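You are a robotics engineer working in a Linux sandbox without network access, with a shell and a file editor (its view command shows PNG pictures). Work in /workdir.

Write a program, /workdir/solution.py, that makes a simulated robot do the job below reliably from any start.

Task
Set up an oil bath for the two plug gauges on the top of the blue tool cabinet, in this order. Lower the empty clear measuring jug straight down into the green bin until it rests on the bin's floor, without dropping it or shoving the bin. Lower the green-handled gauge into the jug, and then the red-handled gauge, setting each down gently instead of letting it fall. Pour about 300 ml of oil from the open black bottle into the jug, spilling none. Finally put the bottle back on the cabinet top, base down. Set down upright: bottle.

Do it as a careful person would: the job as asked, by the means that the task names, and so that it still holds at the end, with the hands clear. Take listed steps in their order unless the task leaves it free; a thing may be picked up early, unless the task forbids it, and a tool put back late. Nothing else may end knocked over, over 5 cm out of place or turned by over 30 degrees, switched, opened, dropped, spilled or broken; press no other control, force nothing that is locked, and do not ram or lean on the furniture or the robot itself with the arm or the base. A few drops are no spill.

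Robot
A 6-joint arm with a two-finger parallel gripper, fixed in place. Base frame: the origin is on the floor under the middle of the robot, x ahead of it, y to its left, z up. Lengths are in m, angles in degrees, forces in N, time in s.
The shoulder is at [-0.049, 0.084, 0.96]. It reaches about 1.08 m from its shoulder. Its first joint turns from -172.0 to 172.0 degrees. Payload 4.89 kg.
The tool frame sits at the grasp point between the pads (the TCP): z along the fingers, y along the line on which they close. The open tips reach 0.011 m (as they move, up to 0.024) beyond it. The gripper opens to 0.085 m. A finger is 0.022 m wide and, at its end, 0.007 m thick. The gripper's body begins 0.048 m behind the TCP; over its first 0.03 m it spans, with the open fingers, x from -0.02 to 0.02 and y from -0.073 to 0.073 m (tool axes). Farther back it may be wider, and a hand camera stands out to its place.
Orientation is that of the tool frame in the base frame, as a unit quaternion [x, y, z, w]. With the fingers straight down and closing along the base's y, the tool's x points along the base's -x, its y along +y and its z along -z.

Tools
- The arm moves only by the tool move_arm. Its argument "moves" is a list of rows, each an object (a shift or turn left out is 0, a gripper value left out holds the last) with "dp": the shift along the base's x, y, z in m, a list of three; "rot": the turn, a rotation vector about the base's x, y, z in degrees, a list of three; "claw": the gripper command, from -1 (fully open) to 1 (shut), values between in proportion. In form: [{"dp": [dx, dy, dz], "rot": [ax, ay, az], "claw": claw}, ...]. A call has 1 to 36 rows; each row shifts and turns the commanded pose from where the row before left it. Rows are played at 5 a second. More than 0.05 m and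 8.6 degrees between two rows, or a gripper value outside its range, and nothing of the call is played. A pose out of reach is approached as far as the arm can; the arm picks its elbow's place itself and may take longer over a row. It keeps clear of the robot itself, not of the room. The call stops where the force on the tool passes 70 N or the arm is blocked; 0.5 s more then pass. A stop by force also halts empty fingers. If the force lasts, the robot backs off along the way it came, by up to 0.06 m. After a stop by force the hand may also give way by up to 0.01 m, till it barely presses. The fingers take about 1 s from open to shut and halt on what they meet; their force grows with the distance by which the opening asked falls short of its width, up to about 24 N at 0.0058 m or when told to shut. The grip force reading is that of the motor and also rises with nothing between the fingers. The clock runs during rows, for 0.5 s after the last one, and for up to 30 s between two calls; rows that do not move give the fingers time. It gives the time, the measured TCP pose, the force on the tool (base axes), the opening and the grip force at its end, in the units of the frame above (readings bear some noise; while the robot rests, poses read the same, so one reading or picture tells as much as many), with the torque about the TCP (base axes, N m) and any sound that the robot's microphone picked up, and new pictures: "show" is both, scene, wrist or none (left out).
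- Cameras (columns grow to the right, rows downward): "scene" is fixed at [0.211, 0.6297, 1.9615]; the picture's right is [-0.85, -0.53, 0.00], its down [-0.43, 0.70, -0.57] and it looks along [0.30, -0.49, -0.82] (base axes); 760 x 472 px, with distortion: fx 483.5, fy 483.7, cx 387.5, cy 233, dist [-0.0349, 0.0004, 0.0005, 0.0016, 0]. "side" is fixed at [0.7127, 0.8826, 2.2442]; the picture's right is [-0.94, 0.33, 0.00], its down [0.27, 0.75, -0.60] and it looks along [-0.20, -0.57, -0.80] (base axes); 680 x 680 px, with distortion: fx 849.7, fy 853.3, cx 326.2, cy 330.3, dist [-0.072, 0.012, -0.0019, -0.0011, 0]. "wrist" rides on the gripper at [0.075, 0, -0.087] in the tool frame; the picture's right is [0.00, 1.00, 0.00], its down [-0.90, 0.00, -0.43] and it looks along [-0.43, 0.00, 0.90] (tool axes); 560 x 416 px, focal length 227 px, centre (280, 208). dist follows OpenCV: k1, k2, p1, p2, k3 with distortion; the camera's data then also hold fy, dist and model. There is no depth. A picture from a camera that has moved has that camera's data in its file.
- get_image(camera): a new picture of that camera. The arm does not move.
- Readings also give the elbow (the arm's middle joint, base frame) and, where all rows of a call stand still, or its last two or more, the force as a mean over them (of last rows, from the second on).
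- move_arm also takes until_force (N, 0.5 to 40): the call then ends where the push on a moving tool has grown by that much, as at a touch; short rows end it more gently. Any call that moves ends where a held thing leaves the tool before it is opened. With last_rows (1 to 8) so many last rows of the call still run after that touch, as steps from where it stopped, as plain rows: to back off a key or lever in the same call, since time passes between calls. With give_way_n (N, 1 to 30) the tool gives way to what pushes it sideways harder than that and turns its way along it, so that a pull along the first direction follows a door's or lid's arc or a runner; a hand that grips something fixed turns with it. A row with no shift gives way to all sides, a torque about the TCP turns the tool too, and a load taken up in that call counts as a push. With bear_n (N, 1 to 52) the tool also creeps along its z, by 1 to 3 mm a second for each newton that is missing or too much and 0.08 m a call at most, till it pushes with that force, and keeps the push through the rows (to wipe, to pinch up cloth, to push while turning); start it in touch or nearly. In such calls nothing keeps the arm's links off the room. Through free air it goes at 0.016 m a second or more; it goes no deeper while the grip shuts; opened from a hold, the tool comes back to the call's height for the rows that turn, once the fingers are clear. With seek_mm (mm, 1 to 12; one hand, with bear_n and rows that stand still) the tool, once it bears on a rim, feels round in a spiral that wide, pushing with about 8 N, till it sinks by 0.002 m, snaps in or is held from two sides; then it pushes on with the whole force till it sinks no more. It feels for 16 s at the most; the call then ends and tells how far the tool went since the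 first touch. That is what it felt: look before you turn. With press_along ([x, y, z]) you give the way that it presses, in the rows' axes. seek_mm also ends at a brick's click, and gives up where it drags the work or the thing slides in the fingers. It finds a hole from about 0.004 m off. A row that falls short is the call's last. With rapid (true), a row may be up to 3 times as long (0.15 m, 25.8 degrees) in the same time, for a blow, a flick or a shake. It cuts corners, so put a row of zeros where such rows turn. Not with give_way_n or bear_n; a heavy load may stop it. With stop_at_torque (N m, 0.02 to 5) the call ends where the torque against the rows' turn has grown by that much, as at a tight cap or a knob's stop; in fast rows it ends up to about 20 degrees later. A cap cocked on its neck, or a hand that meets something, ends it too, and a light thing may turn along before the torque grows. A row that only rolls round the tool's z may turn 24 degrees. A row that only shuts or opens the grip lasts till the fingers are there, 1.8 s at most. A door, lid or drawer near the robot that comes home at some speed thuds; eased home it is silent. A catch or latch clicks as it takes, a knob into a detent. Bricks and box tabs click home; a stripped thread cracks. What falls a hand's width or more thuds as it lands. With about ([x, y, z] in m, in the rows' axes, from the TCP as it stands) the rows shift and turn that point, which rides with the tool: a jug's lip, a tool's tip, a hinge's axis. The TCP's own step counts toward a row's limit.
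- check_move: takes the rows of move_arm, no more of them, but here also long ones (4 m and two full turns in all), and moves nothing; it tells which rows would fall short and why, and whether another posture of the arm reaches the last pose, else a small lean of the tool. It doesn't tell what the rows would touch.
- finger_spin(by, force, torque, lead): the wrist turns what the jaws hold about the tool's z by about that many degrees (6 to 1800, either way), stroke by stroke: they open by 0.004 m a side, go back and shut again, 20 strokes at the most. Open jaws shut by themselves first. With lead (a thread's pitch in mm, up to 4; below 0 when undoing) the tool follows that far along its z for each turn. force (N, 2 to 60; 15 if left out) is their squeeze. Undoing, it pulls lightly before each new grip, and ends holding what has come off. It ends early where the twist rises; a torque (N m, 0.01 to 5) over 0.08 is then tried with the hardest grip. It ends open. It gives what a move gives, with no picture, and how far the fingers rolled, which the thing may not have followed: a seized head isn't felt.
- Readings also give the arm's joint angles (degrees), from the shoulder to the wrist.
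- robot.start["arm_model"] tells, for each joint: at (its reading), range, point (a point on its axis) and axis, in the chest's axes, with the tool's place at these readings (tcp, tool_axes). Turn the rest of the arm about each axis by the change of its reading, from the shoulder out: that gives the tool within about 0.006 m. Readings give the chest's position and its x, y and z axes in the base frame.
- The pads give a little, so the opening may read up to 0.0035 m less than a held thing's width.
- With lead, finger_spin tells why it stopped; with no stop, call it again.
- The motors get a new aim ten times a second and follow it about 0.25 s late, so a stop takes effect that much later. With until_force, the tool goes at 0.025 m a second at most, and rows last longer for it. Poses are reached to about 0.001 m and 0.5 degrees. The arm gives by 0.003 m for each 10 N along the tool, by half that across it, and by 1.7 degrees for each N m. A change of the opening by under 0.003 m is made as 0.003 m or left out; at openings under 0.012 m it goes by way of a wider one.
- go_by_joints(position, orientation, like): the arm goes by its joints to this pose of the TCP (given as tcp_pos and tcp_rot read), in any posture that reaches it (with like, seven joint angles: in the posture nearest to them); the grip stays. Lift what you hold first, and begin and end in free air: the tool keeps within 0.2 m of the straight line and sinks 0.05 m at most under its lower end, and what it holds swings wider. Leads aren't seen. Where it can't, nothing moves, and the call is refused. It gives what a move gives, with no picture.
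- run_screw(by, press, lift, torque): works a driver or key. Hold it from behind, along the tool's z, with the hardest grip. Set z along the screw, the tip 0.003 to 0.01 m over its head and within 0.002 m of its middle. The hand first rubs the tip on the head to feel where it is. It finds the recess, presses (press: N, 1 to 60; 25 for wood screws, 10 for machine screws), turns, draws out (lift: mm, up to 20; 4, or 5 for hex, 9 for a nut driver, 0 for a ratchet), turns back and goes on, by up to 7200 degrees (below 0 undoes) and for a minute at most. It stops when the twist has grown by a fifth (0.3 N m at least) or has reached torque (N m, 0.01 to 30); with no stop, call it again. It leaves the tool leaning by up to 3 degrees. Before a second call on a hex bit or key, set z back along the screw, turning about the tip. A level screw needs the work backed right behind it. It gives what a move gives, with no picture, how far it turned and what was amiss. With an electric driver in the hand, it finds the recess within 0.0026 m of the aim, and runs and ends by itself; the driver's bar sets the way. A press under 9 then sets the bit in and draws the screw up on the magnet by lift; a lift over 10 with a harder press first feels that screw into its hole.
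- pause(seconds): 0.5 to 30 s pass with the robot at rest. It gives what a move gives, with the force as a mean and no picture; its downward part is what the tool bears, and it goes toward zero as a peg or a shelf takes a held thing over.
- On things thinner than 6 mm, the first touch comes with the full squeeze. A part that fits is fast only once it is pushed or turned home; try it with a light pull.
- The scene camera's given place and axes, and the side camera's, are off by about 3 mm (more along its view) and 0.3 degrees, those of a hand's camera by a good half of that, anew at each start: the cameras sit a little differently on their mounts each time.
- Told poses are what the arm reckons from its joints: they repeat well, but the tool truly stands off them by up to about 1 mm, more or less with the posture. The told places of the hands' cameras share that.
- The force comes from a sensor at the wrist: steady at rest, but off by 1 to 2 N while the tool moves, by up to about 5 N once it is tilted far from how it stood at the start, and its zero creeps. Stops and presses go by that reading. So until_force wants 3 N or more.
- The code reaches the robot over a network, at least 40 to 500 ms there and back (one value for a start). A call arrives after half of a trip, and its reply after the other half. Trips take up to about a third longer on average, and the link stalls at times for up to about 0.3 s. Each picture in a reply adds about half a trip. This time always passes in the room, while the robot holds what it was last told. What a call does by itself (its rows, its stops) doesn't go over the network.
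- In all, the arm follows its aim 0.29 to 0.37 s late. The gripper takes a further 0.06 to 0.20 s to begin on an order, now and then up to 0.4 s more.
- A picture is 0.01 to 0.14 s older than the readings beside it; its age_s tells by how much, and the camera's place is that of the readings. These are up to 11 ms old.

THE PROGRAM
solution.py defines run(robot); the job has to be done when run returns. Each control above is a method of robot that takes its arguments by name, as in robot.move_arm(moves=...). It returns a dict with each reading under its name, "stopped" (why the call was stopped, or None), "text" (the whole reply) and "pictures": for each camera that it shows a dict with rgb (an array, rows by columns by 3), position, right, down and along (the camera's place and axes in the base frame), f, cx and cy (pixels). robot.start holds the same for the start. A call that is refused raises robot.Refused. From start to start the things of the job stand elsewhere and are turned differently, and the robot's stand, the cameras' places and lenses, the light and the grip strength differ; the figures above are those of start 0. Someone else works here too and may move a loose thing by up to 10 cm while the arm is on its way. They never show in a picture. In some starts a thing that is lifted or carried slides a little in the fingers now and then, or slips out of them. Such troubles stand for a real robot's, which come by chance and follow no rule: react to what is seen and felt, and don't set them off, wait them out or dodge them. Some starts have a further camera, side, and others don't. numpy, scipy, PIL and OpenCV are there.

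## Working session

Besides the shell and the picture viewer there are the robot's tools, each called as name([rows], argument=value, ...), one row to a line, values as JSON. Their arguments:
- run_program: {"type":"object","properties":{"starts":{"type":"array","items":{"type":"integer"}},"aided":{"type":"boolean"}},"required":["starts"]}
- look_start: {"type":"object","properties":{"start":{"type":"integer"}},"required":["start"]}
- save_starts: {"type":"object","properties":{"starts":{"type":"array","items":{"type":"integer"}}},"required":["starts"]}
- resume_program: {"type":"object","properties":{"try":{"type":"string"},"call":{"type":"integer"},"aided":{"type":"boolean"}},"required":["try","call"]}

Start 0 reads:
time_s: 0.0
tcp_pos: [0.163, 0.3522, 1.3161]
tcp_rot: [0.0, 1.0, 0.0, 0.0]
ft_force: [0.0, 0.0, 0.0]
torque: [0.0, 0.0, 0.0]
opening: 0.0851
grip_force: 0.1
joint angles: [52.3, -14.1, 0.0, 75.8, 61.7, 90.0, 52.3]
elbow: [-0.0089, -0.0781, 1.372]
chest position: [-0.0, -0.0001, 0.9599]
chest axes: [[1.0, -0.0002, 0.0], [0.0002, 1.0, 0.0], [0.0, 0.0, 1.0]]
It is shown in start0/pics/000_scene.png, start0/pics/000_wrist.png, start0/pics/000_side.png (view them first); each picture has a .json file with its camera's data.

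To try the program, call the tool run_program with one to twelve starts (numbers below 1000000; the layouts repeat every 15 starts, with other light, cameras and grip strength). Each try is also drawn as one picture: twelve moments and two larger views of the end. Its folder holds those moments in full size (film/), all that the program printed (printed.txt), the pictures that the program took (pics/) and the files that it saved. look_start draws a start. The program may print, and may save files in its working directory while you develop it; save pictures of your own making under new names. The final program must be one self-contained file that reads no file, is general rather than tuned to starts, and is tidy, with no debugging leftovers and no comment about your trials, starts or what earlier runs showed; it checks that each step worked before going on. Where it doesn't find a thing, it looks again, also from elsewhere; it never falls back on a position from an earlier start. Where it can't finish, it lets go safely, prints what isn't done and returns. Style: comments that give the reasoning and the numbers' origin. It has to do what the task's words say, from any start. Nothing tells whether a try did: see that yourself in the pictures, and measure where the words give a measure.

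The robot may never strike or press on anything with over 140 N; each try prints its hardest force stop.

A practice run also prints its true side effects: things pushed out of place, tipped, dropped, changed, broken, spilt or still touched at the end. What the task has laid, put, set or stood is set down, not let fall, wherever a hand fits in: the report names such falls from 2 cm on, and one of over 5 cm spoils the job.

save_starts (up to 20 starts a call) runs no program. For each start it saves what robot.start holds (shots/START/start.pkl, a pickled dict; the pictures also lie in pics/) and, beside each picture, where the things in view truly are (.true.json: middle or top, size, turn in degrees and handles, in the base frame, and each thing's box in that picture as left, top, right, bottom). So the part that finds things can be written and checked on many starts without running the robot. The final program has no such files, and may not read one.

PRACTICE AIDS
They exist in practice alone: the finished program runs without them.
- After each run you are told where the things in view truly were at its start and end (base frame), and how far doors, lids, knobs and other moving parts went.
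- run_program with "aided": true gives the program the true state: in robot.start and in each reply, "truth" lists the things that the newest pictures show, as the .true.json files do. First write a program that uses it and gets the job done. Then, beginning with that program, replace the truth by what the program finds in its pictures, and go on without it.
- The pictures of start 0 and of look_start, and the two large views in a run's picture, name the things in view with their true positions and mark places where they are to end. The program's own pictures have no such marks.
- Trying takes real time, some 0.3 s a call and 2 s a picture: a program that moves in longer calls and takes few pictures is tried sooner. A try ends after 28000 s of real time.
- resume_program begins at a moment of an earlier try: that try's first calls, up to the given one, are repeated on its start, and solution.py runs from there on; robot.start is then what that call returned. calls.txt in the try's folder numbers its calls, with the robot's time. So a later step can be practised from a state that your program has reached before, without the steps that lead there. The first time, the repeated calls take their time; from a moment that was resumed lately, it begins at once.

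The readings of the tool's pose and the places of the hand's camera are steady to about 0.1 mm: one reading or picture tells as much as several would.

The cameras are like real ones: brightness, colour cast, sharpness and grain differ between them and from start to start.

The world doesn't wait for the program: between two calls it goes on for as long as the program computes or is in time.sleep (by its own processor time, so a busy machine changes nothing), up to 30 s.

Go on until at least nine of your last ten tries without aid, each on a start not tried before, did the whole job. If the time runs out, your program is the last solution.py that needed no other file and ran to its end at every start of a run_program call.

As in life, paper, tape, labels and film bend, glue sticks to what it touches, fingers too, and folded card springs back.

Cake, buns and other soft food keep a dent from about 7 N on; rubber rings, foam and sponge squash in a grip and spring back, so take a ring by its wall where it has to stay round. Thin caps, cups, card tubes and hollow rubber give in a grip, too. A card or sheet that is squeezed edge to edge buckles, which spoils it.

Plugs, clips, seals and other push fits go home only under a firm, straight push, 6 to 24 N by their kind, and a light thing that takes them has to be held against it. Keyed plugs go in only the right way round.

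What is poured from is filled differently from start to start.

```bash
cd /workdir; ls -laR . | head -50; for f in start0/pics/*.json; do echo $f; cat $f; echo; done; nproc; python3 -c "import cv2, numpy, scipy; print(cv2.__version__, numpy.__version__, scipy.__version__)"
```

```text
.:
total 16
drwxr-xr-x  4 agent agent 4096 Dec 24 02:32 .
drwxr-xr-x 22 root  root  4096 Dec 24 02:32 ..
drwxr-xr-x  2 agent agent 4096 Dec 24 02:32 pics
drwxr-xr-x  3 agent agent 4096 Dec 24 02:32 start0

./pics:
total 8
drwxr-xr-x 2 agent agent 4096 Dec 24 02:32 .
drwxr-xr-x 4 agent agent 4096 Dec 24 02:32 ..

./start0:
total 12
drwxr-xr-x 3 agent agent 4096 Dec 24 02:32 .
drwxr-xr-x 4 agent agent 4096 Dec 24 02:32 ..
drwxr-xr-x 2 agent agent 4096 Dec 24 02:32 pics

./start0/pics:
total 1408
drwxr-xr-x 2 agent agent   4096 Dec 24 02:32 .
drwxr-xr-x 3 agent agent   4096 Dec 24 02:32 ..
-rw-r--r-- 1 agent agent    273 Jan  1  1970 000_scene.json
-rw-r--r-- 1 agent agent 466071 Jan  1  1970 000_scene.png
-rw-r--r-- 1 agent agent    275 Jan  1  1970 000_side.json
-rw-r--r-- 1 agent agent 589375 Jan  1  1970 000_side.png
-rw-r--r-- 1 agent agent    196 Jan  1  1970 000_wrist.json
-rw-r--r-- 1 agent agent 361918 Jan  1  1970 000_wrist.png
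start0/pics/000_scene.json
{"position": [0.211, 0.6297, 1.9615], "right": [-0.8511, -0.525, 0.0], "down": [-0.4305, 0.698, -0.5722], "along": [0.3004, -0.487, -0.8201], "f": 483.5, "cx": 387.5, "cy": 233.0, "fy": 483.7, "dist": [-0.0349, 0.0004, 0.0005, 0.0016, 0], "model": "radial", "age_s": 0.043}
start0/pics/000_side.json
{"position": [0.7127, 0.8826, 2.2442], "right": [-0.9427, 0.3336, 0.0], "down": [0.2665, 0.7533, -0.6013], "along": [-0.2006, -0.5669, -0.799], "f": 849.7, "cx": 326.2, "cy": 330.3, "fy": 853.3, "dist": [-0.072, 0.012, -0.0019, -0.0011, 0], "model": "radial", "age_s": 0.061}
start0/pics/000_wrist.json
{"position": [0.0879, 0.352, 1.4036], "right": [-0.0001, 1.0, -0.0002], "down": [0.9024, 0.0002, 0.4307], "along": [0.4307, -0.0001, -0.9024], "f": 227.4, "cx": 280.0, "cy": 208.0, "age_s": 0.023}
2
4.12.0 2.3.5 1.16.1
```

View /workdir/start0/pics/000_scene.png

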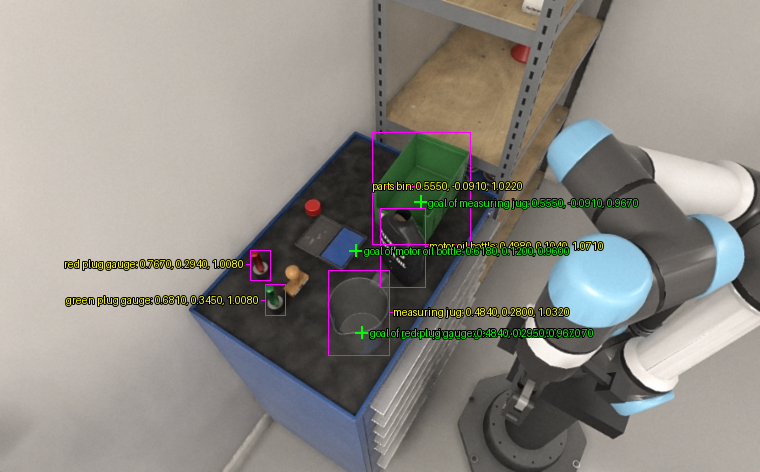

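View /workdir/start0/pics/000_wrist.png

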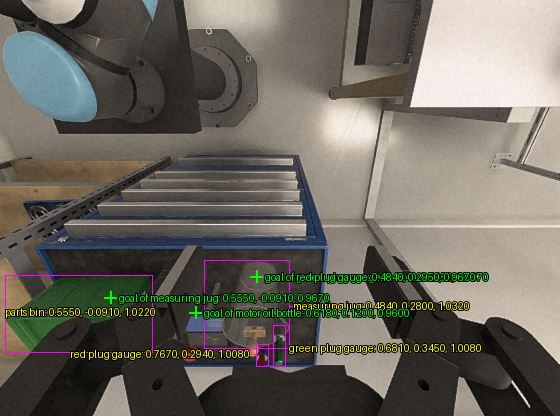

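View /workdir/start0/pics/000_side.png

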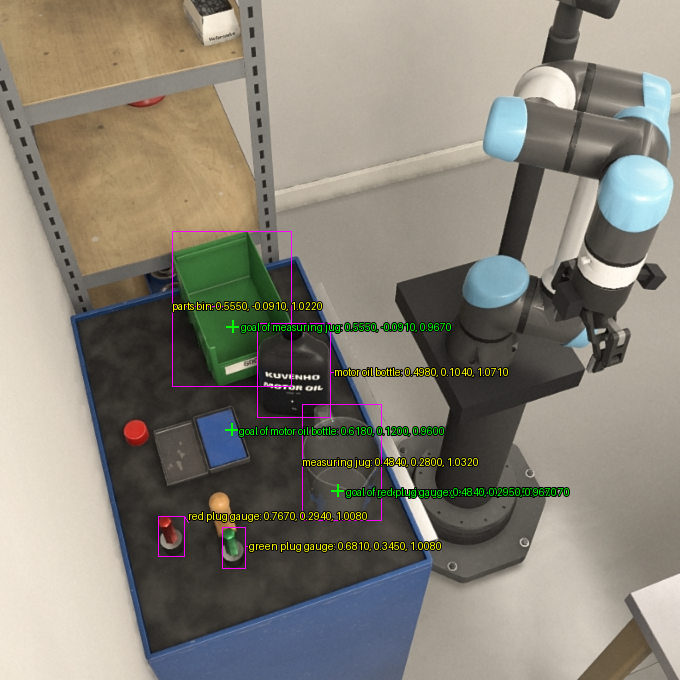

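save_starts(starts=[0,1,2,3,4,5,6,7,8,9,10,11,12,13,14])

```text
shots/0: start.pkl, pics/000_scene.true.json, pics/000_wrist.true.json, pics/000_side.true.json
shots/1: start.pkl, pics/000_scene.true.json, pics/000_wrist.true.json, pics/000_side.true.json
shots/2: start.pkl, pics/000_scene.true.json, pics/000_wrist.true.json, pics/000_side.true.json
shots/3: start.pkl, pics/000_scene.true.json, pics/000_wrist.true.json, pics/000_side.true.json
shots/4: start.pkl, pics/000_scene.true.json, pics/000_wrist.true.json, pics/000_side.true.json
shots/5: start.pkl, pics/000_scene.true.json, pics/000_wrist.true.json, pics/000_side.true.json
shots/6: start.pkl, pics/000_scene.true.json, pics/000_wrist.true.json, pics/000_side.true.json
shots/7: start.pkl, pics/000_scene.true.json, pics/000_wrist.true.json, pics/000_side.true.json
shots/8: start.pkl, pics/000_scene.true.json, pics/000_wrist.true.json, pics/000_side.true.json
shots/9: start.pkl, pics/000_scene.true.json, pics/000_wrist.true.json, pics/000_side.true.json
shots/10: start.pkl, pics/000_scene.true.json, pics/000_wrist.true.json, pics/000_side.true.json
shots/11: start.pkl, pics/000_scene.true.json, pics/000_wrist.true.json, pics/000_side.true.json
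shots/12: start.pkl, pics/000_scene.true.json, pics/000_wrist.true.json, pics/000_side.true.json
shots/13: start.pkl, pics/000_scene.true.json, pics/000_wrist.true.json, pics/000_side.true.json
shots/14: start.pkl, pics/000_scene.true.json, pics/000_wrist.true.json, pics/000_side.true.json
```

```bash
cd /workdir; ls shots/0 shots/0/pics; cat shots/0/pics/000_scene.true.json; echo; python3 -c "
import pickle
d=pickle.load(open('shots/0/start.pkl','rb'))
for k,v in d.items():
    if k=='pictures':
        for c,p in v.items():
            print(c,{kk:(vv if kk!='rgb' else vv.shape) for kk,vv in p.items()})
    else: print(k,':',v)
"
```

```text
shots/0:
pics
start.pkl

shots/0/pics:
000_scene.json
000_scene.png
000_scene.true.json
000_side.json
000_side.png
000_side.true.json
000_wrist.json
000_wrist.png
000_wrist.true.json
{"time_s": 0.0, "things": [{"name": "measuring jug", "centre": [0.484, 0.28, 1.032], "size": [0.173, 0.12, 0.145], "yaw": -90.0, "tilt": 0, "foot_top_z": [0.96, 1.105], "handles": [[0.484, 0.2, 1.04]], "box": [328, 270, 389, 355]}, {"name": "parts bin", "centre": [0.555, -0.091, 1.022], "size": [0.15, 0.235, 0.125], "yaw": -178.0, "tilt": 0, "foot_top_z": [0.96, 1.085], "handles": [[0.55, 0.023, 1.025]], "box": [372, 132, 470, 244]}, {"name": "green plug gauge", "centre": [0.681, 0.345, 1.008], "size": [0.034, 0.034, 0.097], "yaw": 97.0, "tilt": 0, "foot_top_z": [0.96, 1.057], "box": [265, 284, 285, 315]}, {"name": "red plug gauge", "centre": [0.767, 0.294, 1.008], "size": [0.034, 0.034, 0.097], "yaw": 8.0, "tilt": 0, "foot_top_z": [0.96, 1.057], "box": [250, 250, 270, 280]}, {"name": "motor oil bottle", "centre": [0.498, 0.104, 1.071], "size": [0.117, 0.058, 0.223], "yaw": 157.0, "tilt": 0, "foot_top_z": [0.96, 1.183], "box": [380, 208, 425, 287]},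 {"name": "tool cabinet top", "top": [0.618, 0.12, 0.96], "size": [0.656, 0.436], "yaw": -90.0}]}
stopped : None
text : time_s: 0.0
tcp_pos: [0.163, 0.3522, 1.3161]
tcp_rot: [0.0, 1.0, 0.0, 0.0]
ft_force: [0.0, 0.0, 0.0]
torque: [0.0, 0.0, 0.0]
opening: 0.0851
grip_force: 0.1
joint angles: [52.3, -14.1, 0.0, 75.8, 61.7, 90.0, 52.3]
elbow: [-0.0089, -0.0781, 1.372]
chest position: [-0.0, -0.0001, 0.9599]
chest axes: [[1.0, -0.0002, 0.0], [0.0002, 1.0, 0.0], [0.0, 0.0, 1.0]]
time_s : 0.0
tcp_pos : [0.163, 0.3522, 1.3161]
tcp_rot : [0.0, 1.0, 0.0, 0.0]
ft_force : [0.0, 0.0, 0.0]
torque : [0.0, 0.0, 0.0]
opening : 0.0851
grip_force : 0.1
joint angles : [52.3, -14.1, 0.0, 75.8, 61.7, 90.0, 52.3]
elbow : [-0.0089, -0.0781, 1.372]
chest position : [-0.0, -0.0001, 0.9599]
chest axes : [[1.0, -0.0002, 0.0], [0.0002, 1.0, 0.0], [0.0, 0.0, 1.0]]
scene {'position': array([0.211 , 0.6297, 1.9615]), 'right': array([-0.8511, -0.525 ,  0.    ]), 'down': array([-0.4305,  0.698 , -0.5722]), 'along': array([ 0.3004, -0.487 , -0.8201]), 'f': 483.5, 'cx': 387.5, 'cy': 233.0, 'fy': 483.7, 'dist': array([-0.0349,  0.0004,  0.0005,  0.0016,  0.    ]), 'model': 'radial', 'age_s': 0.043, 'rgb': (472, 760, 3)}
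wrist {'position': array([0.0879, 0.352 , 1.4036]), 'right': array([-1.e-04,  1.e+00, -2.e-04]), 'down': array([9.024e-01, 2.000e-04, 4.307e-01]), 'along': array([ 4.307e-01, -1.000e-04, -9.024e-01]), 'f': 227.4, 'cx': 280.0, 'cy': 208.0, 'age_s': 0.023, 'rgb': (416, 560, 3)}
side {'position': array([0.7127, 0.8826, 2.2442]), 'right': array([-0.9427,  0.3336,  0.    ]), 'down': array([ 0.2665,  0.7533, -0.6013]), 'along': array([-0.2006, -0.5669, -0.799 ]), 'f': 849.7, 'cx': 326.2, 'cy': 330.3, 'fy': 853.3, 'dist': array([-0.072 ,  0.012 , -0.0019, -0.0011,  0.    ]), 'model': 'radial', 'age_s': 0.061, 'rgb': (680, 680, 3)}
arm_model : {'at': [52.31, -14.1, 0.0, 75.8, 61.72, 90.01, 52.31], 'range': [[-170.0, 170.0], [-95.0, 112.0], [0.0, 0.0], [2.0, 164.0], [-66.0, 273.0], [-170.0, 170.0], [-175.0, 175.0]], 'point': [[0.06, 0.0, 0.0], [-0.0492, 0.0844, 0.0], [-0.0492, 0.0844, 0.0], [-0.0088, -0.0776, 0.4122], [0.2022, 0.1955, 0.598], [0.1017, 0.2731, 0.598], [0.1629, 0.3523, 0.498]], 'axis': [[0.0, 0.0, 1.0], [-0.7913, 0.6114, 0.0], [0.0, 0.0, 0.0], [-0.7913, 0.6114, 0.0], [0.7913, -0.6114, 0.0], [-0.6114, -0.7913, -0.0003], [0.0004, 0.0001, -1.0]], 'slides': [False, False, False, False, False, False, False], 'tcp': [0.1629, 0.3523, 0.356], 'tool_axes': [[-1.0, 0.0, -0.0004], [0.0, 1.0, 0.0001], [0.0004, 0.0001, -1.0]]}
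```

```bash
cd /workdir; python3 -c "
import pickle,json
for s in range(15):
    d=pickle.load(open(f'shots/{s}/start.pkl','rb'))
    print('---',s,d['tcp_pos'],d['tcp_rot'],d['joint angles'],d['chest position'],d['arm_model']['point'][:2])
    for c in ('scene','side','wrist'):
        if c in d['pictures']:
            p=d['pictures'][c]; print('  ',c,p['position'],p['along'],p['f'],p['rgb'].shape)
    T={}
    for c in ('scene','side','wrist'):
        for t in json.load(open(f'shots/{s}/pics/000_{c}.true.json'))['things']: T.setdefault(t['name'],t)
    for t in T.values(): print('  ',{k:v for k,v in t.items() if k not in('box','tilt')})
"
```

```text
--- 0 [0.163, 0.3522, 1.3161] [0.0, 1.0, 0.0, 0.0] [52.3, -14.1, 0.0, 75.8, 61.7, 90.0, 52.3] [-0.0, -0.0001, 0.9599] [[0.06, 0.0, 0.0], [-0.0492, 0.0844, 0.0]]
   scene [0.211  0.6297 1.9615] [ 0.3004 -0.487  -0.8201] 483.5 (472, 760, 3)
   side [0.7127 0.8826 2.2442] [-0.2006 -0.5669 -0.799 ] 849.7 (680, 680, 3)
   wrist [0.0879 0.352  1.4036] [ 4.307e-01 -1.000e-04 -9.024e-01] 227.4 (416, 560, 3)
   {'name': 'measuring jug', 'centre': [0.484, 0.28, 1.032], 'size': [0.173, 0.12, 0.145], 'yaw': -90.0, 'foot_top_z': [0.96, 1.105], 'handles': [[0.484, 0.2, 1.04]]}
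   {'name': 'parts bin', 'centre': [0.555, -0.091, 1.022], 'size': [0.15, 0.235, 0.125], 'yaw': -178.0, 'foot_top_z': [0.96, 1.085], 'handles': [[0.55, 0.023, 1.025]]}
   {'name': 'green plug gauge', 'centre': [0.681, 0.345, 1.008], 'size': [0.034, 0.034, 0.097], 'yaw': 97.0, 'foot_top_z': [0.96, 1.057]}
   {'name': 'red plug gauge', 'centre': [0.767, 0.294, 1.008], 'size': [0.034, 0.034, 0.097], 'yaw': 8.0, 'foot_top_z': [0.96, 1.057]}
   {'name': 'motor oil bottle', 'centre': [0.498, 0.104, 1.071], 'size': [0.117, 0.058, 0.223], 'yaw': 157.0, 'foot_top_z': [0.96, 1.183]}
   {'name': 'tool cabinet top', 'top': [0.618, 0.12, 0.96], 'size': [0.656, 0.436], 'yaw': -90.0}
--- 1 [0.2296, 0.3126, 1.3157] [0.0, 1.0, 0.0, 0.0] [39.4, -15.6, 0.0, 76.9, 61.3, 90.0, 39.4] [0.0, -0.0, 0.96] [[0.06, 0.0, 0.0], [-0.0276, 0.1066, 0.0]]
   scene [0.1499 0.8945 2.1599] [ 0.2841 -0.5726 -0.7691] 604.6 (472, 760, 3)
   side [0.3545 0.2134 2.1173] [ 0.1364 -0.128  -0.9823] 607.5 (680, 680, 3)
   wrist [0.1553 0.3129 1.4037] [ 4.297e-01 -7.000e-04 -9.029e-01] 227.4 (416, 560, 3)
   {'name': 'measuring jug', 'centre': [0.476, 0.366, 1.032], 'size': [0.173, 0.12, 0.145], 'yaw': 86.0, 'foot_top_z': [0.96, 1.105], 'handles': [[0.481, 0.447, 1.04]]}
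   {'name': 'parts bin', 'centre': [0.603, -0.13, 1.022], 'size': [0.15, 0.235, 0.125], 'yaw': 92.0, 'foot_top_z': [0.96, 1.085], 'handles': [[0.717, -0.126, 1.025]]}
   {'name': 'green plug gauge', 'centre': [0.767, 0.285, 1.008], 'size': [0.034, 0.034, 0.097], 'yaw': 37.0, 'foot_top_z': [0.96, 1.057]}
   {'name': 'red plug gauge', 'centre': [0.697, 0.349, 1.008], 'size': [0.034, 0.034, 0.097], 'yaw': 76.0, 'foot_top_z': [0.96, 1.057]}
   {'name': 'motor oil bottle', 'centre': [0.446, 0.16, 1.071], 'size': [0.117, 0.058, 0.223], 'yaw': -75.0, 'foot_top_z': [0.96, 1.183]}
   {'name': 'tool cabinet top', 'top': [0.618, 0.12, 0.96], 'size': [0.656, 0.436], 'yaw': -90.0}
--- 2 [0.348, 0.1718, 1.3161] [0.0, 1.0, 0.0, 0.0] [7.3, -18.2, 0.0, 78.5, 60.3, 90.0, 7.3] [0.0001, 0.0, 0.96] [[0.06, 0.0, 0.0], [0.0425, 0.1369, 0.0]]
   scene [0.1132 0.5819 1.8302] [ 0.5479 -0.426  -0.7199] 490.7 (472, 760, 3)
   side [ 0.2962 -0.5644  1.8302] [ 0.2969  0.6698 -0.6806] 741.0 (680, 680, 3)
   wrist [0.2728 0.172  1.4038] [ 4.303e-01  1.000e-04 -9.027e-01] 227.4 (416, 560, 3)
   {'name': 'measuring jug', 'centre': [0.531, 0.264, 1.032], 'size': [0.173, 0.12, 0.145], 'yaw': 99.0, 'foot_top_z': [0.96, 1.105], 'handles': [[0.519, 0.344, 1.04]]}
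   {'name': 'parts bin', 'centre': [0.651, -0.133, 1.022], 'size': [0.15, 0.235, 0.125], 'yaw': 98.0, 'foot_top_z': [0.96, 1.085], 'handles': [[0.764, -0.118, 1.025]]}
   {'name': 'green plug gauge', 'centre': [0.804, 0.262, 1.008], 'size': [0.034, 0.034, 0.097], 'yaw': 69.0, 'foot_top_z': [0.96, 1.057]}
   {'name': 'red plug gauge', 'centre': [0.853, 0.323, 1.008], 'size': [0.034, 0.034, 0.097], 'yaw': 64.0, 'foot_top_z': [0.96, 1.057]}
   {'name': 'motor oil bottle', 'centre': [0.555, 0.09, 1.071], 'size': [0.117, 0.058, 0.223], 'yaw': 134.0, 'foot_top_z': [0.96, 1.183]}
   {'name': 'tool cabinet top', 'top': [0.668, 0.07, 0.96], 'size': [0.656, 0.436], 'yaw': -90.0}
--- 3 [0.3496, 0.1688, 1.3162] [0.0, 1.0, 0.0, 0.001] [6.7, -18.3, 0.0, 78.5, 60.3, 90.0, 6.6] [-0.0, -0.0001, 0.96] [[0.06, 0.0, 0.0], [0.0439, 0.1371, 0.0]]
   scene [0.6519 0.7987 1.7811] [-0.165  -0.7319 -0.6611] 498.5 (472, 760, 3)
   side [ 0.1114 -0.6437  1.636 ] [ 0.3889  0.7638 -0.5151] 831.5 (680, 680, 3)
   wrist [0.2743 0.1684 1.404 ] [ 0.4325  0.0018 -0.9016] 227.4 (416, 560, 3)
   {'name': 'measuring jug', 'centre': [0.486, 0.288, 1.032], 'size': [0.173, 0.12, 0.145], 'yaw': -117.0, 'foot_top_z': [0.96, 1.105], 'handles': [[0.45, 0.216, 1.04]]}
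   {'name': 'parts bin', 'centre': [0.593, -0.15, 1.022], 'size': [0.15, 0.235, 0.125], 'yaw': -90.0, 'foot_top_z': [0.96, 1.085], 'handles': [[0.478, -0.15, 1.025]]}
   {'name': 'green plug gauge', 'centre': [0.727, 0.318, 1.008], 'size': [0.034, 0.034, 0.097], 'yaw': -45.0, 'foot_top_z': [0.96, 1.057]}
   {'name': 'red plug gauge', 'centre': [0.755, 0.228, 1.008], 'size': [0.034, 0.034, 0.097], 'yaw': 148.0, 'foot_top_z': [0.96, 1.057]}
   {'name': 'motor oil bottle', 'centre': [0.652, -0.03, 1.071], 'size': [0.117, 0.058, 0.223], 'yaw': 1.0, 'foot_top_z': [0.96, 1.183]}
   {'name': 'tool cabinet top', 'top': [0.618, 0.07, 0.96], 'size': [0.656, 0.436], 'yaw': -90.0}
--- 4 [0.3838, -0.0588, 1.3156] [0.001, 1.0, 0.0, 0.0] [-34.3, -19.1, 0.0, 79.1, 60.0, 90.0, -34.3] [0.0, 0.0001, 0.9599] [[0.06, 0.0, 0.0], [0.1378, 0.114, 0.0]]
   scene [0.1116 0.6338 1.878 ] [ 0.4742 -0.4666 -0.7466] 461.3 (472, 760, 3)
   side [0.6123 1.0297 2.1308] [-0.0709 -0.6775 -0.7321] 864.8 (680, 680, 3)
   wrist [ 0.3085 -0.0586  1.4036] [ 0.4302  0.001  -0.9028] 227.4 (416, 560, 3)
   {'name': 'measuring jug', 'centre': [0.474, 0.375, 1.032], 'size': [0.173, 0.12, 0.145], 'yaw': 110.0, 'foot_top_z': [0.96, 1.105], 'handles': [[0.446, 0.45, 1.04]]}
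   {'name': 'parts bin', 'centre': [0.65, -0.129, 1.022], 'size': [0.15, 0.235, 0.125], 'yaw': 84.0, 'foot_top_z': [0.96, 1.085], 'handles': [[0.764, -0.141, 1.025]]}
   {'name': 'green plug gauge', 'centre': [0.804, 0.239, 1.008], 'size': [0.034, 0.034, 0.097], 'yaw': 3.0, 'foot_top_z': [0.96, 1.057]}
   {'name': 'red plug gauge', 'centre': [0.789, 0.37, 1.008], 'size': [0.034, 0.034, 0.097], 'yaw': -128.0, 'foot_top_z': [0.96, 1.057]}
   {'name': 'motor oil bottle', 'centre': [0.471, 0.182, 1.071], 'size': [0.117, 0.058, 0.223], 'yaw': 13.0, 'foot_top_z': [0.96, 1.183]}
   {'name': 'tool cabinet top', 'top': [0.618, 0.12, 0.96], 'size': [0.656, 0.436], 'yaw': -90.0}
   {'name': 'box of panel pins', 'centre': [0.462, -0.441, 1.398], 'size': [0.112, 0.072, 0.052], 'yaw': -85.0, 'foot_top_z': [1.372, 1.424]}
--- 5 [0.3356, -0.1943, 1.3736] [0.0, 1.0, -0.001, 0.0] [-58.5, -13.5, 0.0, 65.3, 51.9, 90.1, -58.5] [0.0001, 0.0, 0.9602] [[0.06, 0.0, 0.0], [0.1777, 0.072, 0.0]]
   scene [0.2593 0.6782 1.821 ] [ 0.2931 -0.6376 -0.7125] 457.8 (472, 760, 3)
   side [0.5116 1.2992 2.3208] [ 0.0102 -0.7299 -0.6835] 864.8 (680, 680, 3)
   wrist [ 0.2604 -0.1942  1.4614] [ 4.296e-01 -9.000e-04 -9.030e-01] 227.4 (416, 560, 3)
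   {'name': 'measuring jug', 'centre': [0.505, 0.269, 1.032], 'size': [0.173, 0.12, 0.145], 'yaw': 116.0, 'foot_top_z': [0.96, 1.105], 'handles': [[0.47, 0.342, 1.04]]}
   {'name': 'parts bin', 'centre': [0.587, -0.197, 1.022], 'size': [0.15, 0.235, 0.125], 'yaw': -83.0, 'foot_top_z': [0.96, 1.085], 'handles': [[0.473, -0.211, 1.025]]}
   {'name': 'green plug gauge', 'centre': [0.786, 0.26, 1.008], 'size': [0.034, 0.034, 0.097], 'yaw': 108.0, 'foot_top_z': [0.96, 1.057]}
   {'name': 'red plug gauge', 'centre': [0.763, 0.202, 1.008], 'size': [0.034, 0.034, 0.097], 'yaw': 159.0, 'foot_top_z': [0.96, 1.057]}
   {'name': 'motor oil bottle', 'centre': [0.464, 0.091, 1.071], 'size': [0.117, 0.058, 0.223], 'yaw': -161.0, 'foot_top_z': [0.96, 1.183]}
   {'name': 'tool cabinet top', 'top': [0.618, 0.02, 0.96], 'size': [0.656, 0.436], 'yaw': -90.0}
   {'name': 'box of panel pins', 'centre': [0.462, -0.541, 1.398], 'size': [0.112, 0.072, 0.052], 'yaw': -85.0, 'foot_top_z': [1.372, 1.424]}
--- 6 [0.3681, -0.1226, 1.3157] [0.0, 1.0, 0.0, 0.0] [-45.5, -18.7, 0.0, 78.8, 60.1, 90.0, -45.5] [-0.0, -0.0002, 0.9599] [[0.06, 0.0, 0.0], [0.1585, 0.0967, 0.0]]
   scene [0.0477 0.4983 1.8271] [ 0.509  -0.4801 -0.7145] 458.6 (472, 760, 3)
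   side [0.5285 0.9673 2.0645] [-0.0058 -0.7073 -0.7069] 864.8 (680, 680, 3)
   wrist [ 0.293  -0.1228  1.4034] [ 4.292e-01  8.000e-04 -9.032e-01] 227.4 (416, 560, 3)
   {'name': 'measuring jug', 'centre': [0.496, 0.264, 1.032], 'size': [0.173, 0.12, 0.145], 'yaw': -175.0, 'foot_top_z': [0.96, 1.105], 'handles': [[0.416, 0.256, 1.04]]}
   {'name': 'parts bin', 'centre': [0.687, -0.19, 1.022], 'size': [0.15, 0.235, 0.125], 'yaw': 118.0, 'foot_top_z': [0.96, 1.085], 'handles': [[0.788, -0.136, 1.025]]}
   {'name': 'green plug gauge', 'centre': [0.803, 0.188, 1.008], 'size': [0.034, 0.034, 0.097], 'yaw': 131.0, 'foot_top_z': [0.96, 1.057]}
   {'name': 'red plug gauge', 'centre': [0.76, 0.083, 1.008], 'size': [0.034, 0.034, 0.097], 'yaw': 53.0, 'foot_top_z': [0.96, 1.057]}
   {'name': 'motor oil bottle', 'centre': [0.468, -0.089, 1.071], 'size': [0.117, 0.058, 0.223], 'yaw': -41.0, 'foot_top_z': [0.96, 1.183]}
   {'name': 'tool cabinet top', 'top': [0.618, 0.02, 0.96], 'size': [0.656, 0.436], 'yaw': -90.0}
   {'name': 'box of panel pins', 'centre': [0.462, -0.541, 1.398], 'size': [0.112, 0.072, 0.052], 'yaw': -85.0, 'foot_top_z': [1.372, 1.424]}
--- 7 [0.3872, 0.0139, 1.3802] [0.0, 1.0, 0.001, 0.0] [-21.7, -14.0, 0.0, 64.4, 50.3, 90.0, -21.7] [-0.0, -0.0001, 0.9599] [[0.06, 0.0, 0.0], [0.1111, 0.1282, 0.0]]
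   scene [0.2937 0.6442 1.9018] [ 0.2559 -0.5562 -0.7907] 459.7 (472, 760, 3)
   side [0.4459 0.0117 2.1256] [ 0.0919  0.051  -0.9945] 697.6 (680, 680, 3)
   wrist [0.3125 0.0141 1.4679] [ 0.4296  0.0012 -0.9031] 227.4 (416, 560, 3)
   {'name': 'measuring jug', 'centre': [0.505, 0.328, 1.032], 'size': [0.173, 0.12, 0.145], 'yaw': 155.0, 'foot_top_z': [0.96, 1.105], 'handles': [[0.432, 0.361, 1.04]]}
   {'name': 'parts bin', 'centre': [0.587, -0.133, 1.022], 'size': [0.15, 0.235, 0.125], 'yaw': -88.0, 'foot_top_z': [0.96, 1.085], 'handles': [[0.473, -0.137, 1.025]]}
   {'name': 'green plug gauge', 'centre': [0.732, 0.171, 1.008], 'size': [0.034, 0.034, 0.097], 'yaw': -43.0, 'foot_top_z': [0.96, 1.057]}
   {'name': 'red plug gauge', 'centre': [0.716, 0.31, 1.008], 'size': [0.034, 0.034, 0.097], 'yaw': -171.0, 'foot_top_z': [0.96, 1.057]}
   {'name': 'motor oil bottle', 'centre': [0.491, 0.047, 1.071], 'size': [0.117, 0.058, 0.223], 'yaw': 143.0, 'foot_top_z': [0.96, 1.183]}
   {'name': 'tool cabinet top', 'top': [0.618, 0.07, 0.96], 'size': [0.656, 0.436], 'yaw': -90.0}
--- 8 [0.3192, 0.2206, 1.316] [0.0, 1.0, 0.0, 0.0] [17.2, -17.6, 0.0, 78.1, 60.5, 90.0, 17.2] [0.0, 0.0, 0.9601] [[0.06, 0.0, 0.0], [0.0191, 0.1318, 0.0]]
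   scene [0.4092 0.5683 1.9146] [ 0.1697 -0.5487 -0.8186] 439.6 (472, 760, 3)
   side [ 0.3089 -0.487   1.9146] [ 0.2192  0.5523 -0.8043] 745.3 (680, 680, 3)
   wrist [0.2441 0.2208 1.4039] [ 0.4313 -0.0012 -0.9023] 227.4 (416, 560, 3)
   {'name': 'measuring jug', 'centre': [0.577, 0.251, 1.032], 'size': [0.173, 0.12, 0.145], 'yaw': 161.0, 'foot_top_z': [0.96, 1.105], 'handles': [[0.501, 0.277, 1.04]]}
   {'name': 'parts bin', 'centre': [0.581, -0.208, 1.022], 'size': [0.15, 0.235, 0.125], 'yaw': 97.0, 'foot_top_z': [0.96, 1.085], 'handles': [[0.695, -0.195, 1.025]]}
   {'name': 'green plug gauge', 'centre': [0.76, 0.322, 1.008], 'size': [0.034, 0.034, 0.097], 'yaw': 38.0, 'foot_top_z': [0.96, 1.057]}
   {'name': 'red plug gauge', 'centre': [0.795, 0.191, 1.008], 'size': [0.034, 0.034, 0.097], 'yaw': -117.0, 'foot_top_z': [0.96, 1.057]}
   {'name': 'motor oil bottle', 'centre': [0.531, -0.041, 1.071], 'size': [0.117, 0.058, 0.223], 'yaw': 171.0, 'foot_top_z': [0.96, 1.183]}
   {'name': 'tool cabinet top', 'top': [0.618, 0.02, 0.96], 'size': [0.656, 0.436], 'yaw': -90.0}
--- 9 [0.3735, -0.1049, 1.3488] [0.001, 1.0, -0.002, 0.001] [-42.3, -16.5, 0.0, 71.8, 55.5, 90.1, -42.3] [0.0, -0.0002, 0.96] [[0.06, 0.0, 0.0], [0.1529, 0.102, 0.0]]
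   scene [0.6763 0.7054 1.8608] [-0.1606 -0.6373 -0.7537] 488.4 (472, 760, 3)
   side [-0.1835  0.5442  2.1135] [ 0.5815 -0.3298 -0.7437] 864.8 (680, 680, 3)
   wrist [ 0.2984 -0.1044  1.4367] [ 0.4308 -0.0041 -0.9024] 227.4 (416, 560, 3)
   {'name': 'measuring jug', 'centre': [0.535, 0.306, 1.032], 'size': [0.173, 0.12, 0.145], 'yaw': -90.0, 'foot_top_z': [0.96, 1.105], 'handles': [[0.535, 0.226, 1.04]]}
   {'name': 'parts bin', 'centre': [0.693, -0.107, 1.022], 'size': [0.15, 0.235, 0.125], 'yaw': 87.0, 'foot_top_z': [0.96, 1.085], 'handles': [[0.807, -0.114, 1.025]]}
   {'name': 'green plug gauge', 'centre': [0.802, 0.232, 1.008], 'size': [0.034, 0.034, 0.097], 'yaw': 51.0, 'foot_top_z': [0.96, 1.057]}
   {'name': 'red plug gauge', 'centre': [0.773, 0.357, 1.008], 'size': [0.034, 0.034, 0.097], 'yaw': -1.0, 'foot_top_z': [0.96, 1.057]}
   {'name': 'motor oil bottle', 'centre': [0.486, 0.159, 1.071], 'size': [0.117, 0.058, 0.223], 'yaw': -161.0, 'foot_top_z': [0.96, 1.183]}
   {'name': 'tool cabinet top', 'top': [0.618, 0.07, 0.96], 'size': [0.656, 0.436], 'yaw': -90.0}
   {'name': 'box of panel pins', 'centre': [0.462, -0.491, 1.398], 'size': [0.112, 0.072, 0.052], 'yaw': -85.0, 'foot_top_z': [1.372, 1.424]}
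--- 10 [0.3792, 0.0796, 1.3158] [0.0, 1.0, 0.0, 0.001] [-10.0, -19.1, 0.0, 79.1, 60.1, 90.0, -10.0] [-0.0, -0.0, 0.9601] [[0.06, 0.0, 0.0], [0.0839, 0.1359, 0.0]]
   scene [0.5999 0.7772 1.8215] [-0.0441 -0.7016 -0.7112] 495.3 (472, 760, 3)
   side [-0.0864  0.8196  2.0544] [ 0.5143 -0.4902 -0.7037] 864.8 (680, 680, 3)
   wrist [0.3044 0.08   1.4035] [ 0.4335 -0.0016 -0.9012] 227.4 (416, 560, 3)
   {'name': 'measuring jug', 'centre': [0.481, 0.238, 1.032], 'size': [0.173, 0.12, 0.145], 'yaw': -35.0, 'foot_top_z': [0.96, 1.105], 'handles': [[0.547, 0.192, 1.04]]}
   {'name': 'parts bin', 'centre': [0.582, -0.089, 1.022], 'size': [0.15, 0.235, 0.125], 'yaw': -101.0, 'foot_top_z': [0.96, 1.085], 'handles': [[0.47, -0.067, 1.025]]}
   {'name': 'green plug gauge', 'centre': [0.8, 0.238, 1.008], 'size': [0.034, 0.034, 0.097], 'yaw': -159.0, 'foot_top_z': [0.96, 1.057]}
   {'name': 'red plug gauge', 'centre': [0.816, 0.34, 1.008], 'size': [0.034, 0.034, 0.097], 'yaw': -103.0, 'foot_top_z': [0.96, 1.057]}
   {'name': 'motor oil bottle', 'centre': [0.51, 0.068, 1.071], 'size': [0.117, 0.058, 0.223], 'yaw': 0.0, 'foot_top_z': [0.96, 1.183]}
   {'name': 'tool cabinet top', 'top': [0.618, 0.07, 0.96], 'size': [0.656, 0.436], 'yaw': -90.0}
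--- 11 [0.3501, -0.1669, 1.3156] [0.0, 1.0, 0.0, 0.0] [-53.5, -18.3, 0.0, 78.6, 60.3, 90.0, -53.5] [0.0001, -0.0001, 0.9599] [[0.06, 0.0, 0.0], [0.1709, 0.0821, 0.0]]
   scene [0.0208 0.394  1.9189] [ 0.4614 -0.3548 -0.8131] 488.7 (472, 760, 3)
   side [0.3495 0.8584 2.192 ] [ 0.1294 -0.5769 -0.8065] 864.8 (680, 680, 3)
   wrist [ 0.2752 -0.1672  1.4033] [ 0.4283 -0.0017 -0.9036] 227.4 (416, 560, 3)
   {'name': 'measuring jug', 'centre': [0.476, 0.281, 1.032], 'size': [0.173, 0.12, 0.145], 'yaw': 32.0, 'foot_top_z': [0.96, 1.105], 'handles': [[0.544, 0.324, 1.04]]}
   {'name': 'parts bin', 'centre': [0.56, -0.129, 1.022], 'size': [0.15, 0.235, 0.125], 'yaw': 88.0, 'foot_top_z': [0.96, 1.085], 'handles': [[0.674, -0.133, 1.025]]}
   {'name': 'green plug gauge', 'centre': [0.693, 0.329, 1.008], 'size': [0.034, 0.034, 0.097], 'yaw': -49.0, 'foot_top_z': [0.96, 1.057]}
   {'name': 'red plug gauge', 'centre': [0.771, 0.201, 1.008], 'size': [0.034, 0.034, 0.097], 'yaw': -110.0, 'foot_top_z': [0.96, 1.057]}
   {'name': 'motor oil bottle', 'centre': [0.438, 0.095, 1.071], 'size': [0.117, 0.058, 0.223], 'yaw': 156.0, 'foot_top_z': [0.96, 1.183]}
   {'name': 'tool cabinet top', 'top': [0.568, 0.07, 0.96], 'size': [0.656, 0.436], 'yaw': -90.0}
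   {'name': 'box of panel pins', 'centre': [0.412, -0.491, 1.398], 'size': [0.112, 0.072, 0.052], 'yaw': -85.0, 'foot_top_z': [1.372, 1.424]}
--- 12 [0.3155, 0.2264, 1.3158] [0.001, 1.0, 0.0, -0.001] [18.4, -17.4, 0.0, 78.0, 60.5, 90.0, 18.5] [0.0001, 0.0001, 0.9599] [[0.06, 0.0, 0.0], [0.0164, 0.1309, 0.0]]
   scene [0.3954 0.6949 1.891 ] [ 0.1245 -0.609  -0.7833] 461.5 (472, 760, 3)
   side [-0.3942  0.7092  1.8729] [ 0.6709 -0.4325 -0.6023] 864.8 (680, 680, 3)
   wrist [0.2402 0.2267 1.4038] [ 4.296e-01 -3.000e-04 -9.030e-01] 227.4 (416, 560, 3)
   {'name': 'measuring jug', 'centre': [0.466, 0.281, 1.032], 'size': [0.173, 0.12, 0.145], 'yaw': 3.0, 'foot_top_z': [0.96, 1.105], 'handles': [[0.546, 0.285, 1.04]]}
   {'name': 'parts bin', 'centre': [0.472, -0.13, 1.022], 'size': [0.15, 0.235, 0.125], 'yaw': 94.0, 'foot_top_z': [0.96, 1.085], 'handles': [[0.586, -0.122, 1.025]]}
   {'name': 'green plug gauge', 'centre': [0.584, 0.385, 1.008], 'size': [0.034, 0.034, 0.097], 'yaw': -71.0, 'foot_top_z': [0.96, 1.057]}
   {'name': 'red plug gauge', 'centre': [0.705, 0.366, 1.008], 'size': [0.034, 0.034, 0.097], 'yaw': 177.0, 'foot_top_z': [0.96, 1.057]}
   {'name': 'motor oil bottle', 'centre': [0.431, 0.04, 1.071], 'size': [0.117, 0.058, 0.223], 'yaw': 60.0, 'foot_top_z': [0.96, 1.183]}
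   {'name': 'tool cabinet top', 'top': [0.568, 0.07, 0.96], 'size': [0.656, 0.436], 'yaw': -90.0}
--- 13 [0.3783, 0.0849, 1.3161] [0.0, 1.0, 0.0, 0.001] [-9.1, -19.0, 0.0, 79.0, 60.1, 90.0, -9.0] [-0.0, -0.0, 0.96] [[0.06, 0.0, 0.0], [0.0817, 0.1363, 0.0]]
   scene [0.3792 0.8224 1.813 ] [ 0.1438 -0.6947 -0.7048] 458.8 (472, 760, 3)
   side [-0.2002  1.1761  2.3052] [ 0.4411 -0.5879 -0.6781] 864.8 (680, 680, 3)
   wrist [0.3032 0.0853 1.4037] [ 0.4324 -0.0016 -0.9017] 227.4 (416, 560, 3)
   {'name': 'measuring jug', 'centre': [0.461, 0.307, 1.032], 'size': [0.173, 0.12, 0.145], 'yaw': -105.0, 'foot_top_z': [0.96, 1.105], 'handles': [[0.441, 0.229, 1.04]]}
   {'name': 'parts bin', 'centre': [0.664, -0.069, 1.022], 'size': [0.15, 0.235, 0.125], 'yaw': 3.0, 'foot_top_z': [0.96, 1.085], 'handles': [[0.67, -0.183, 1.025]]}
   {'name': 'green plug gauge', 'centre': [0.81, 0.285, 1.008], 'size': [0.034, 0.034, 0.097], 'yaw': -135.0, 'foot_top_z': [0.96, 1.057]}
   {'name': 'red plug gauge', 'centre': [0.628, 0.333, 1.008], 'size': [0.034, 0.034, 0.097], 'yaw': 6.0, 'foot_top_z': [0.96, 1.057]}
   {'name': 'motor oil bottle', 'centre': [0.453, 0.024, 1.071], 'size': [0.117, 0.058, 0.223], 'yaw': 95.0, 'foot_top_z': [0.96, 1.183]}
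   {'name': 'tool cabinet top', 'top': [0.618, 0.12, 0.96], 'size': [0.656, 0.436], 'yaw': -90.0}
--- 14 [0.1573, 0.3548, 1.3388] [0.0, 1.0, 0.0, 0.0] [53.3, -12.4, 0.0, 70.7, 58.3, 90.0, 53.3] [0.0, -0.0, 0.9598] [[0.06, 0.0, 0.0], [-0.0506, 0.0825, 0.0]]
   scene [-0.484   0.5197  2.1908] [ 0.613  -0.0161 -0.7899] 621.3 (472, 760, 3)
   side [-0.0457  0.9219  1.9226] [ 0.386  -0.4555 -0.8022] 688.7 (680, 680, 3)
   wrist [0.0825 0.355  1.4267] [ 0.4297 -0.0013 -0.9029] 227.4 (416, 560, 3)
   {'name': 'measuring jug', 'centre': [0.173, 0.535, 1.032], 'size': [0.173, 0.12, 0.145], 'yaw': 135.0, 'foot_top_z': [0.96, 1.105], 'handles': [[0.117, 0.592, 1.04]]}
   {'name': 'parts bin', 'centre': [0.535, 0.427, 1.022], 'size': [0.15, 0.235, 0.125], 'yaw': -43.0, 'foot_top_z': [0.96, 1.085], 'handles': [[0.457, 0.343, 1.025]]}
   {'name': 'green plug gauge', 'centre': [0.447, 0.741, 1.008], 'size': [0.034, 0.034, 0.097], 'yaw': 45.0, 'foot_top_z': [0.96, 1.057]}
   {'name': 'red plug gauge', 'centre': [0.52, 0.702, 1.008], 'size': [0.034, 0.034, 0.097], 'yaw': -117.0, 'foot_top_z': [0.96, 1.057]}
   {'name': 'motor oil bottle', 'centre': [0.336, 0.463, 1.071], 'size': [0.117, 0.058, 0.223], 'yaw': -46.0, 'foot_top_z': [0.96, 1.183]}
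   {'name': 'tool cabinet top', 'top': [0.423, 0.522, 0.96], 'size': [0.656, 0.436], 'yaw': -45.0}
```

```bash
cd /workdir; mkdir -p dev; cat > dev/mont.py <<'E'
import pickle,sys,cv2,numpy as np
def mont(ims,cols,name):
    h=max(i.shape[0] for i in ims); w=max(i.shape[1] for i in ims)
    rows=(len(ims)+cols-1)//cols
    M=np.zeros((rows*h,cols*w,3),np.uint8)
    for k,i in enumerate(ims):
        M[k//cols*h:k//cols*h+i.shape[0],k%cols*w:k%cols*w+i.shape[1]]=i
    cv2.imwrite(name,M[...,::-1])
if __name__=='__main__':
    D=[pickle.load(open(f'shots/{s}/start.pkl','rb')) for s in range(15)]
    mont([d['pictures']['scene']['rgb'] for d in D[:6]],2,'dev/m0.png')
    mont([d['pictures']['scene']['rgb'] for d in D[6:12]],2,'dev/m1.png')
    mont([d['pictures']['scene']['rgb'] for d in D[12:]],2,'dev/m2.png')
    mont([d['pictures']['side']['rgb'] for d in D[:6]],3,'dev/m3.png')
E
python3 dev/mont.py
```

```text
(no output)
```

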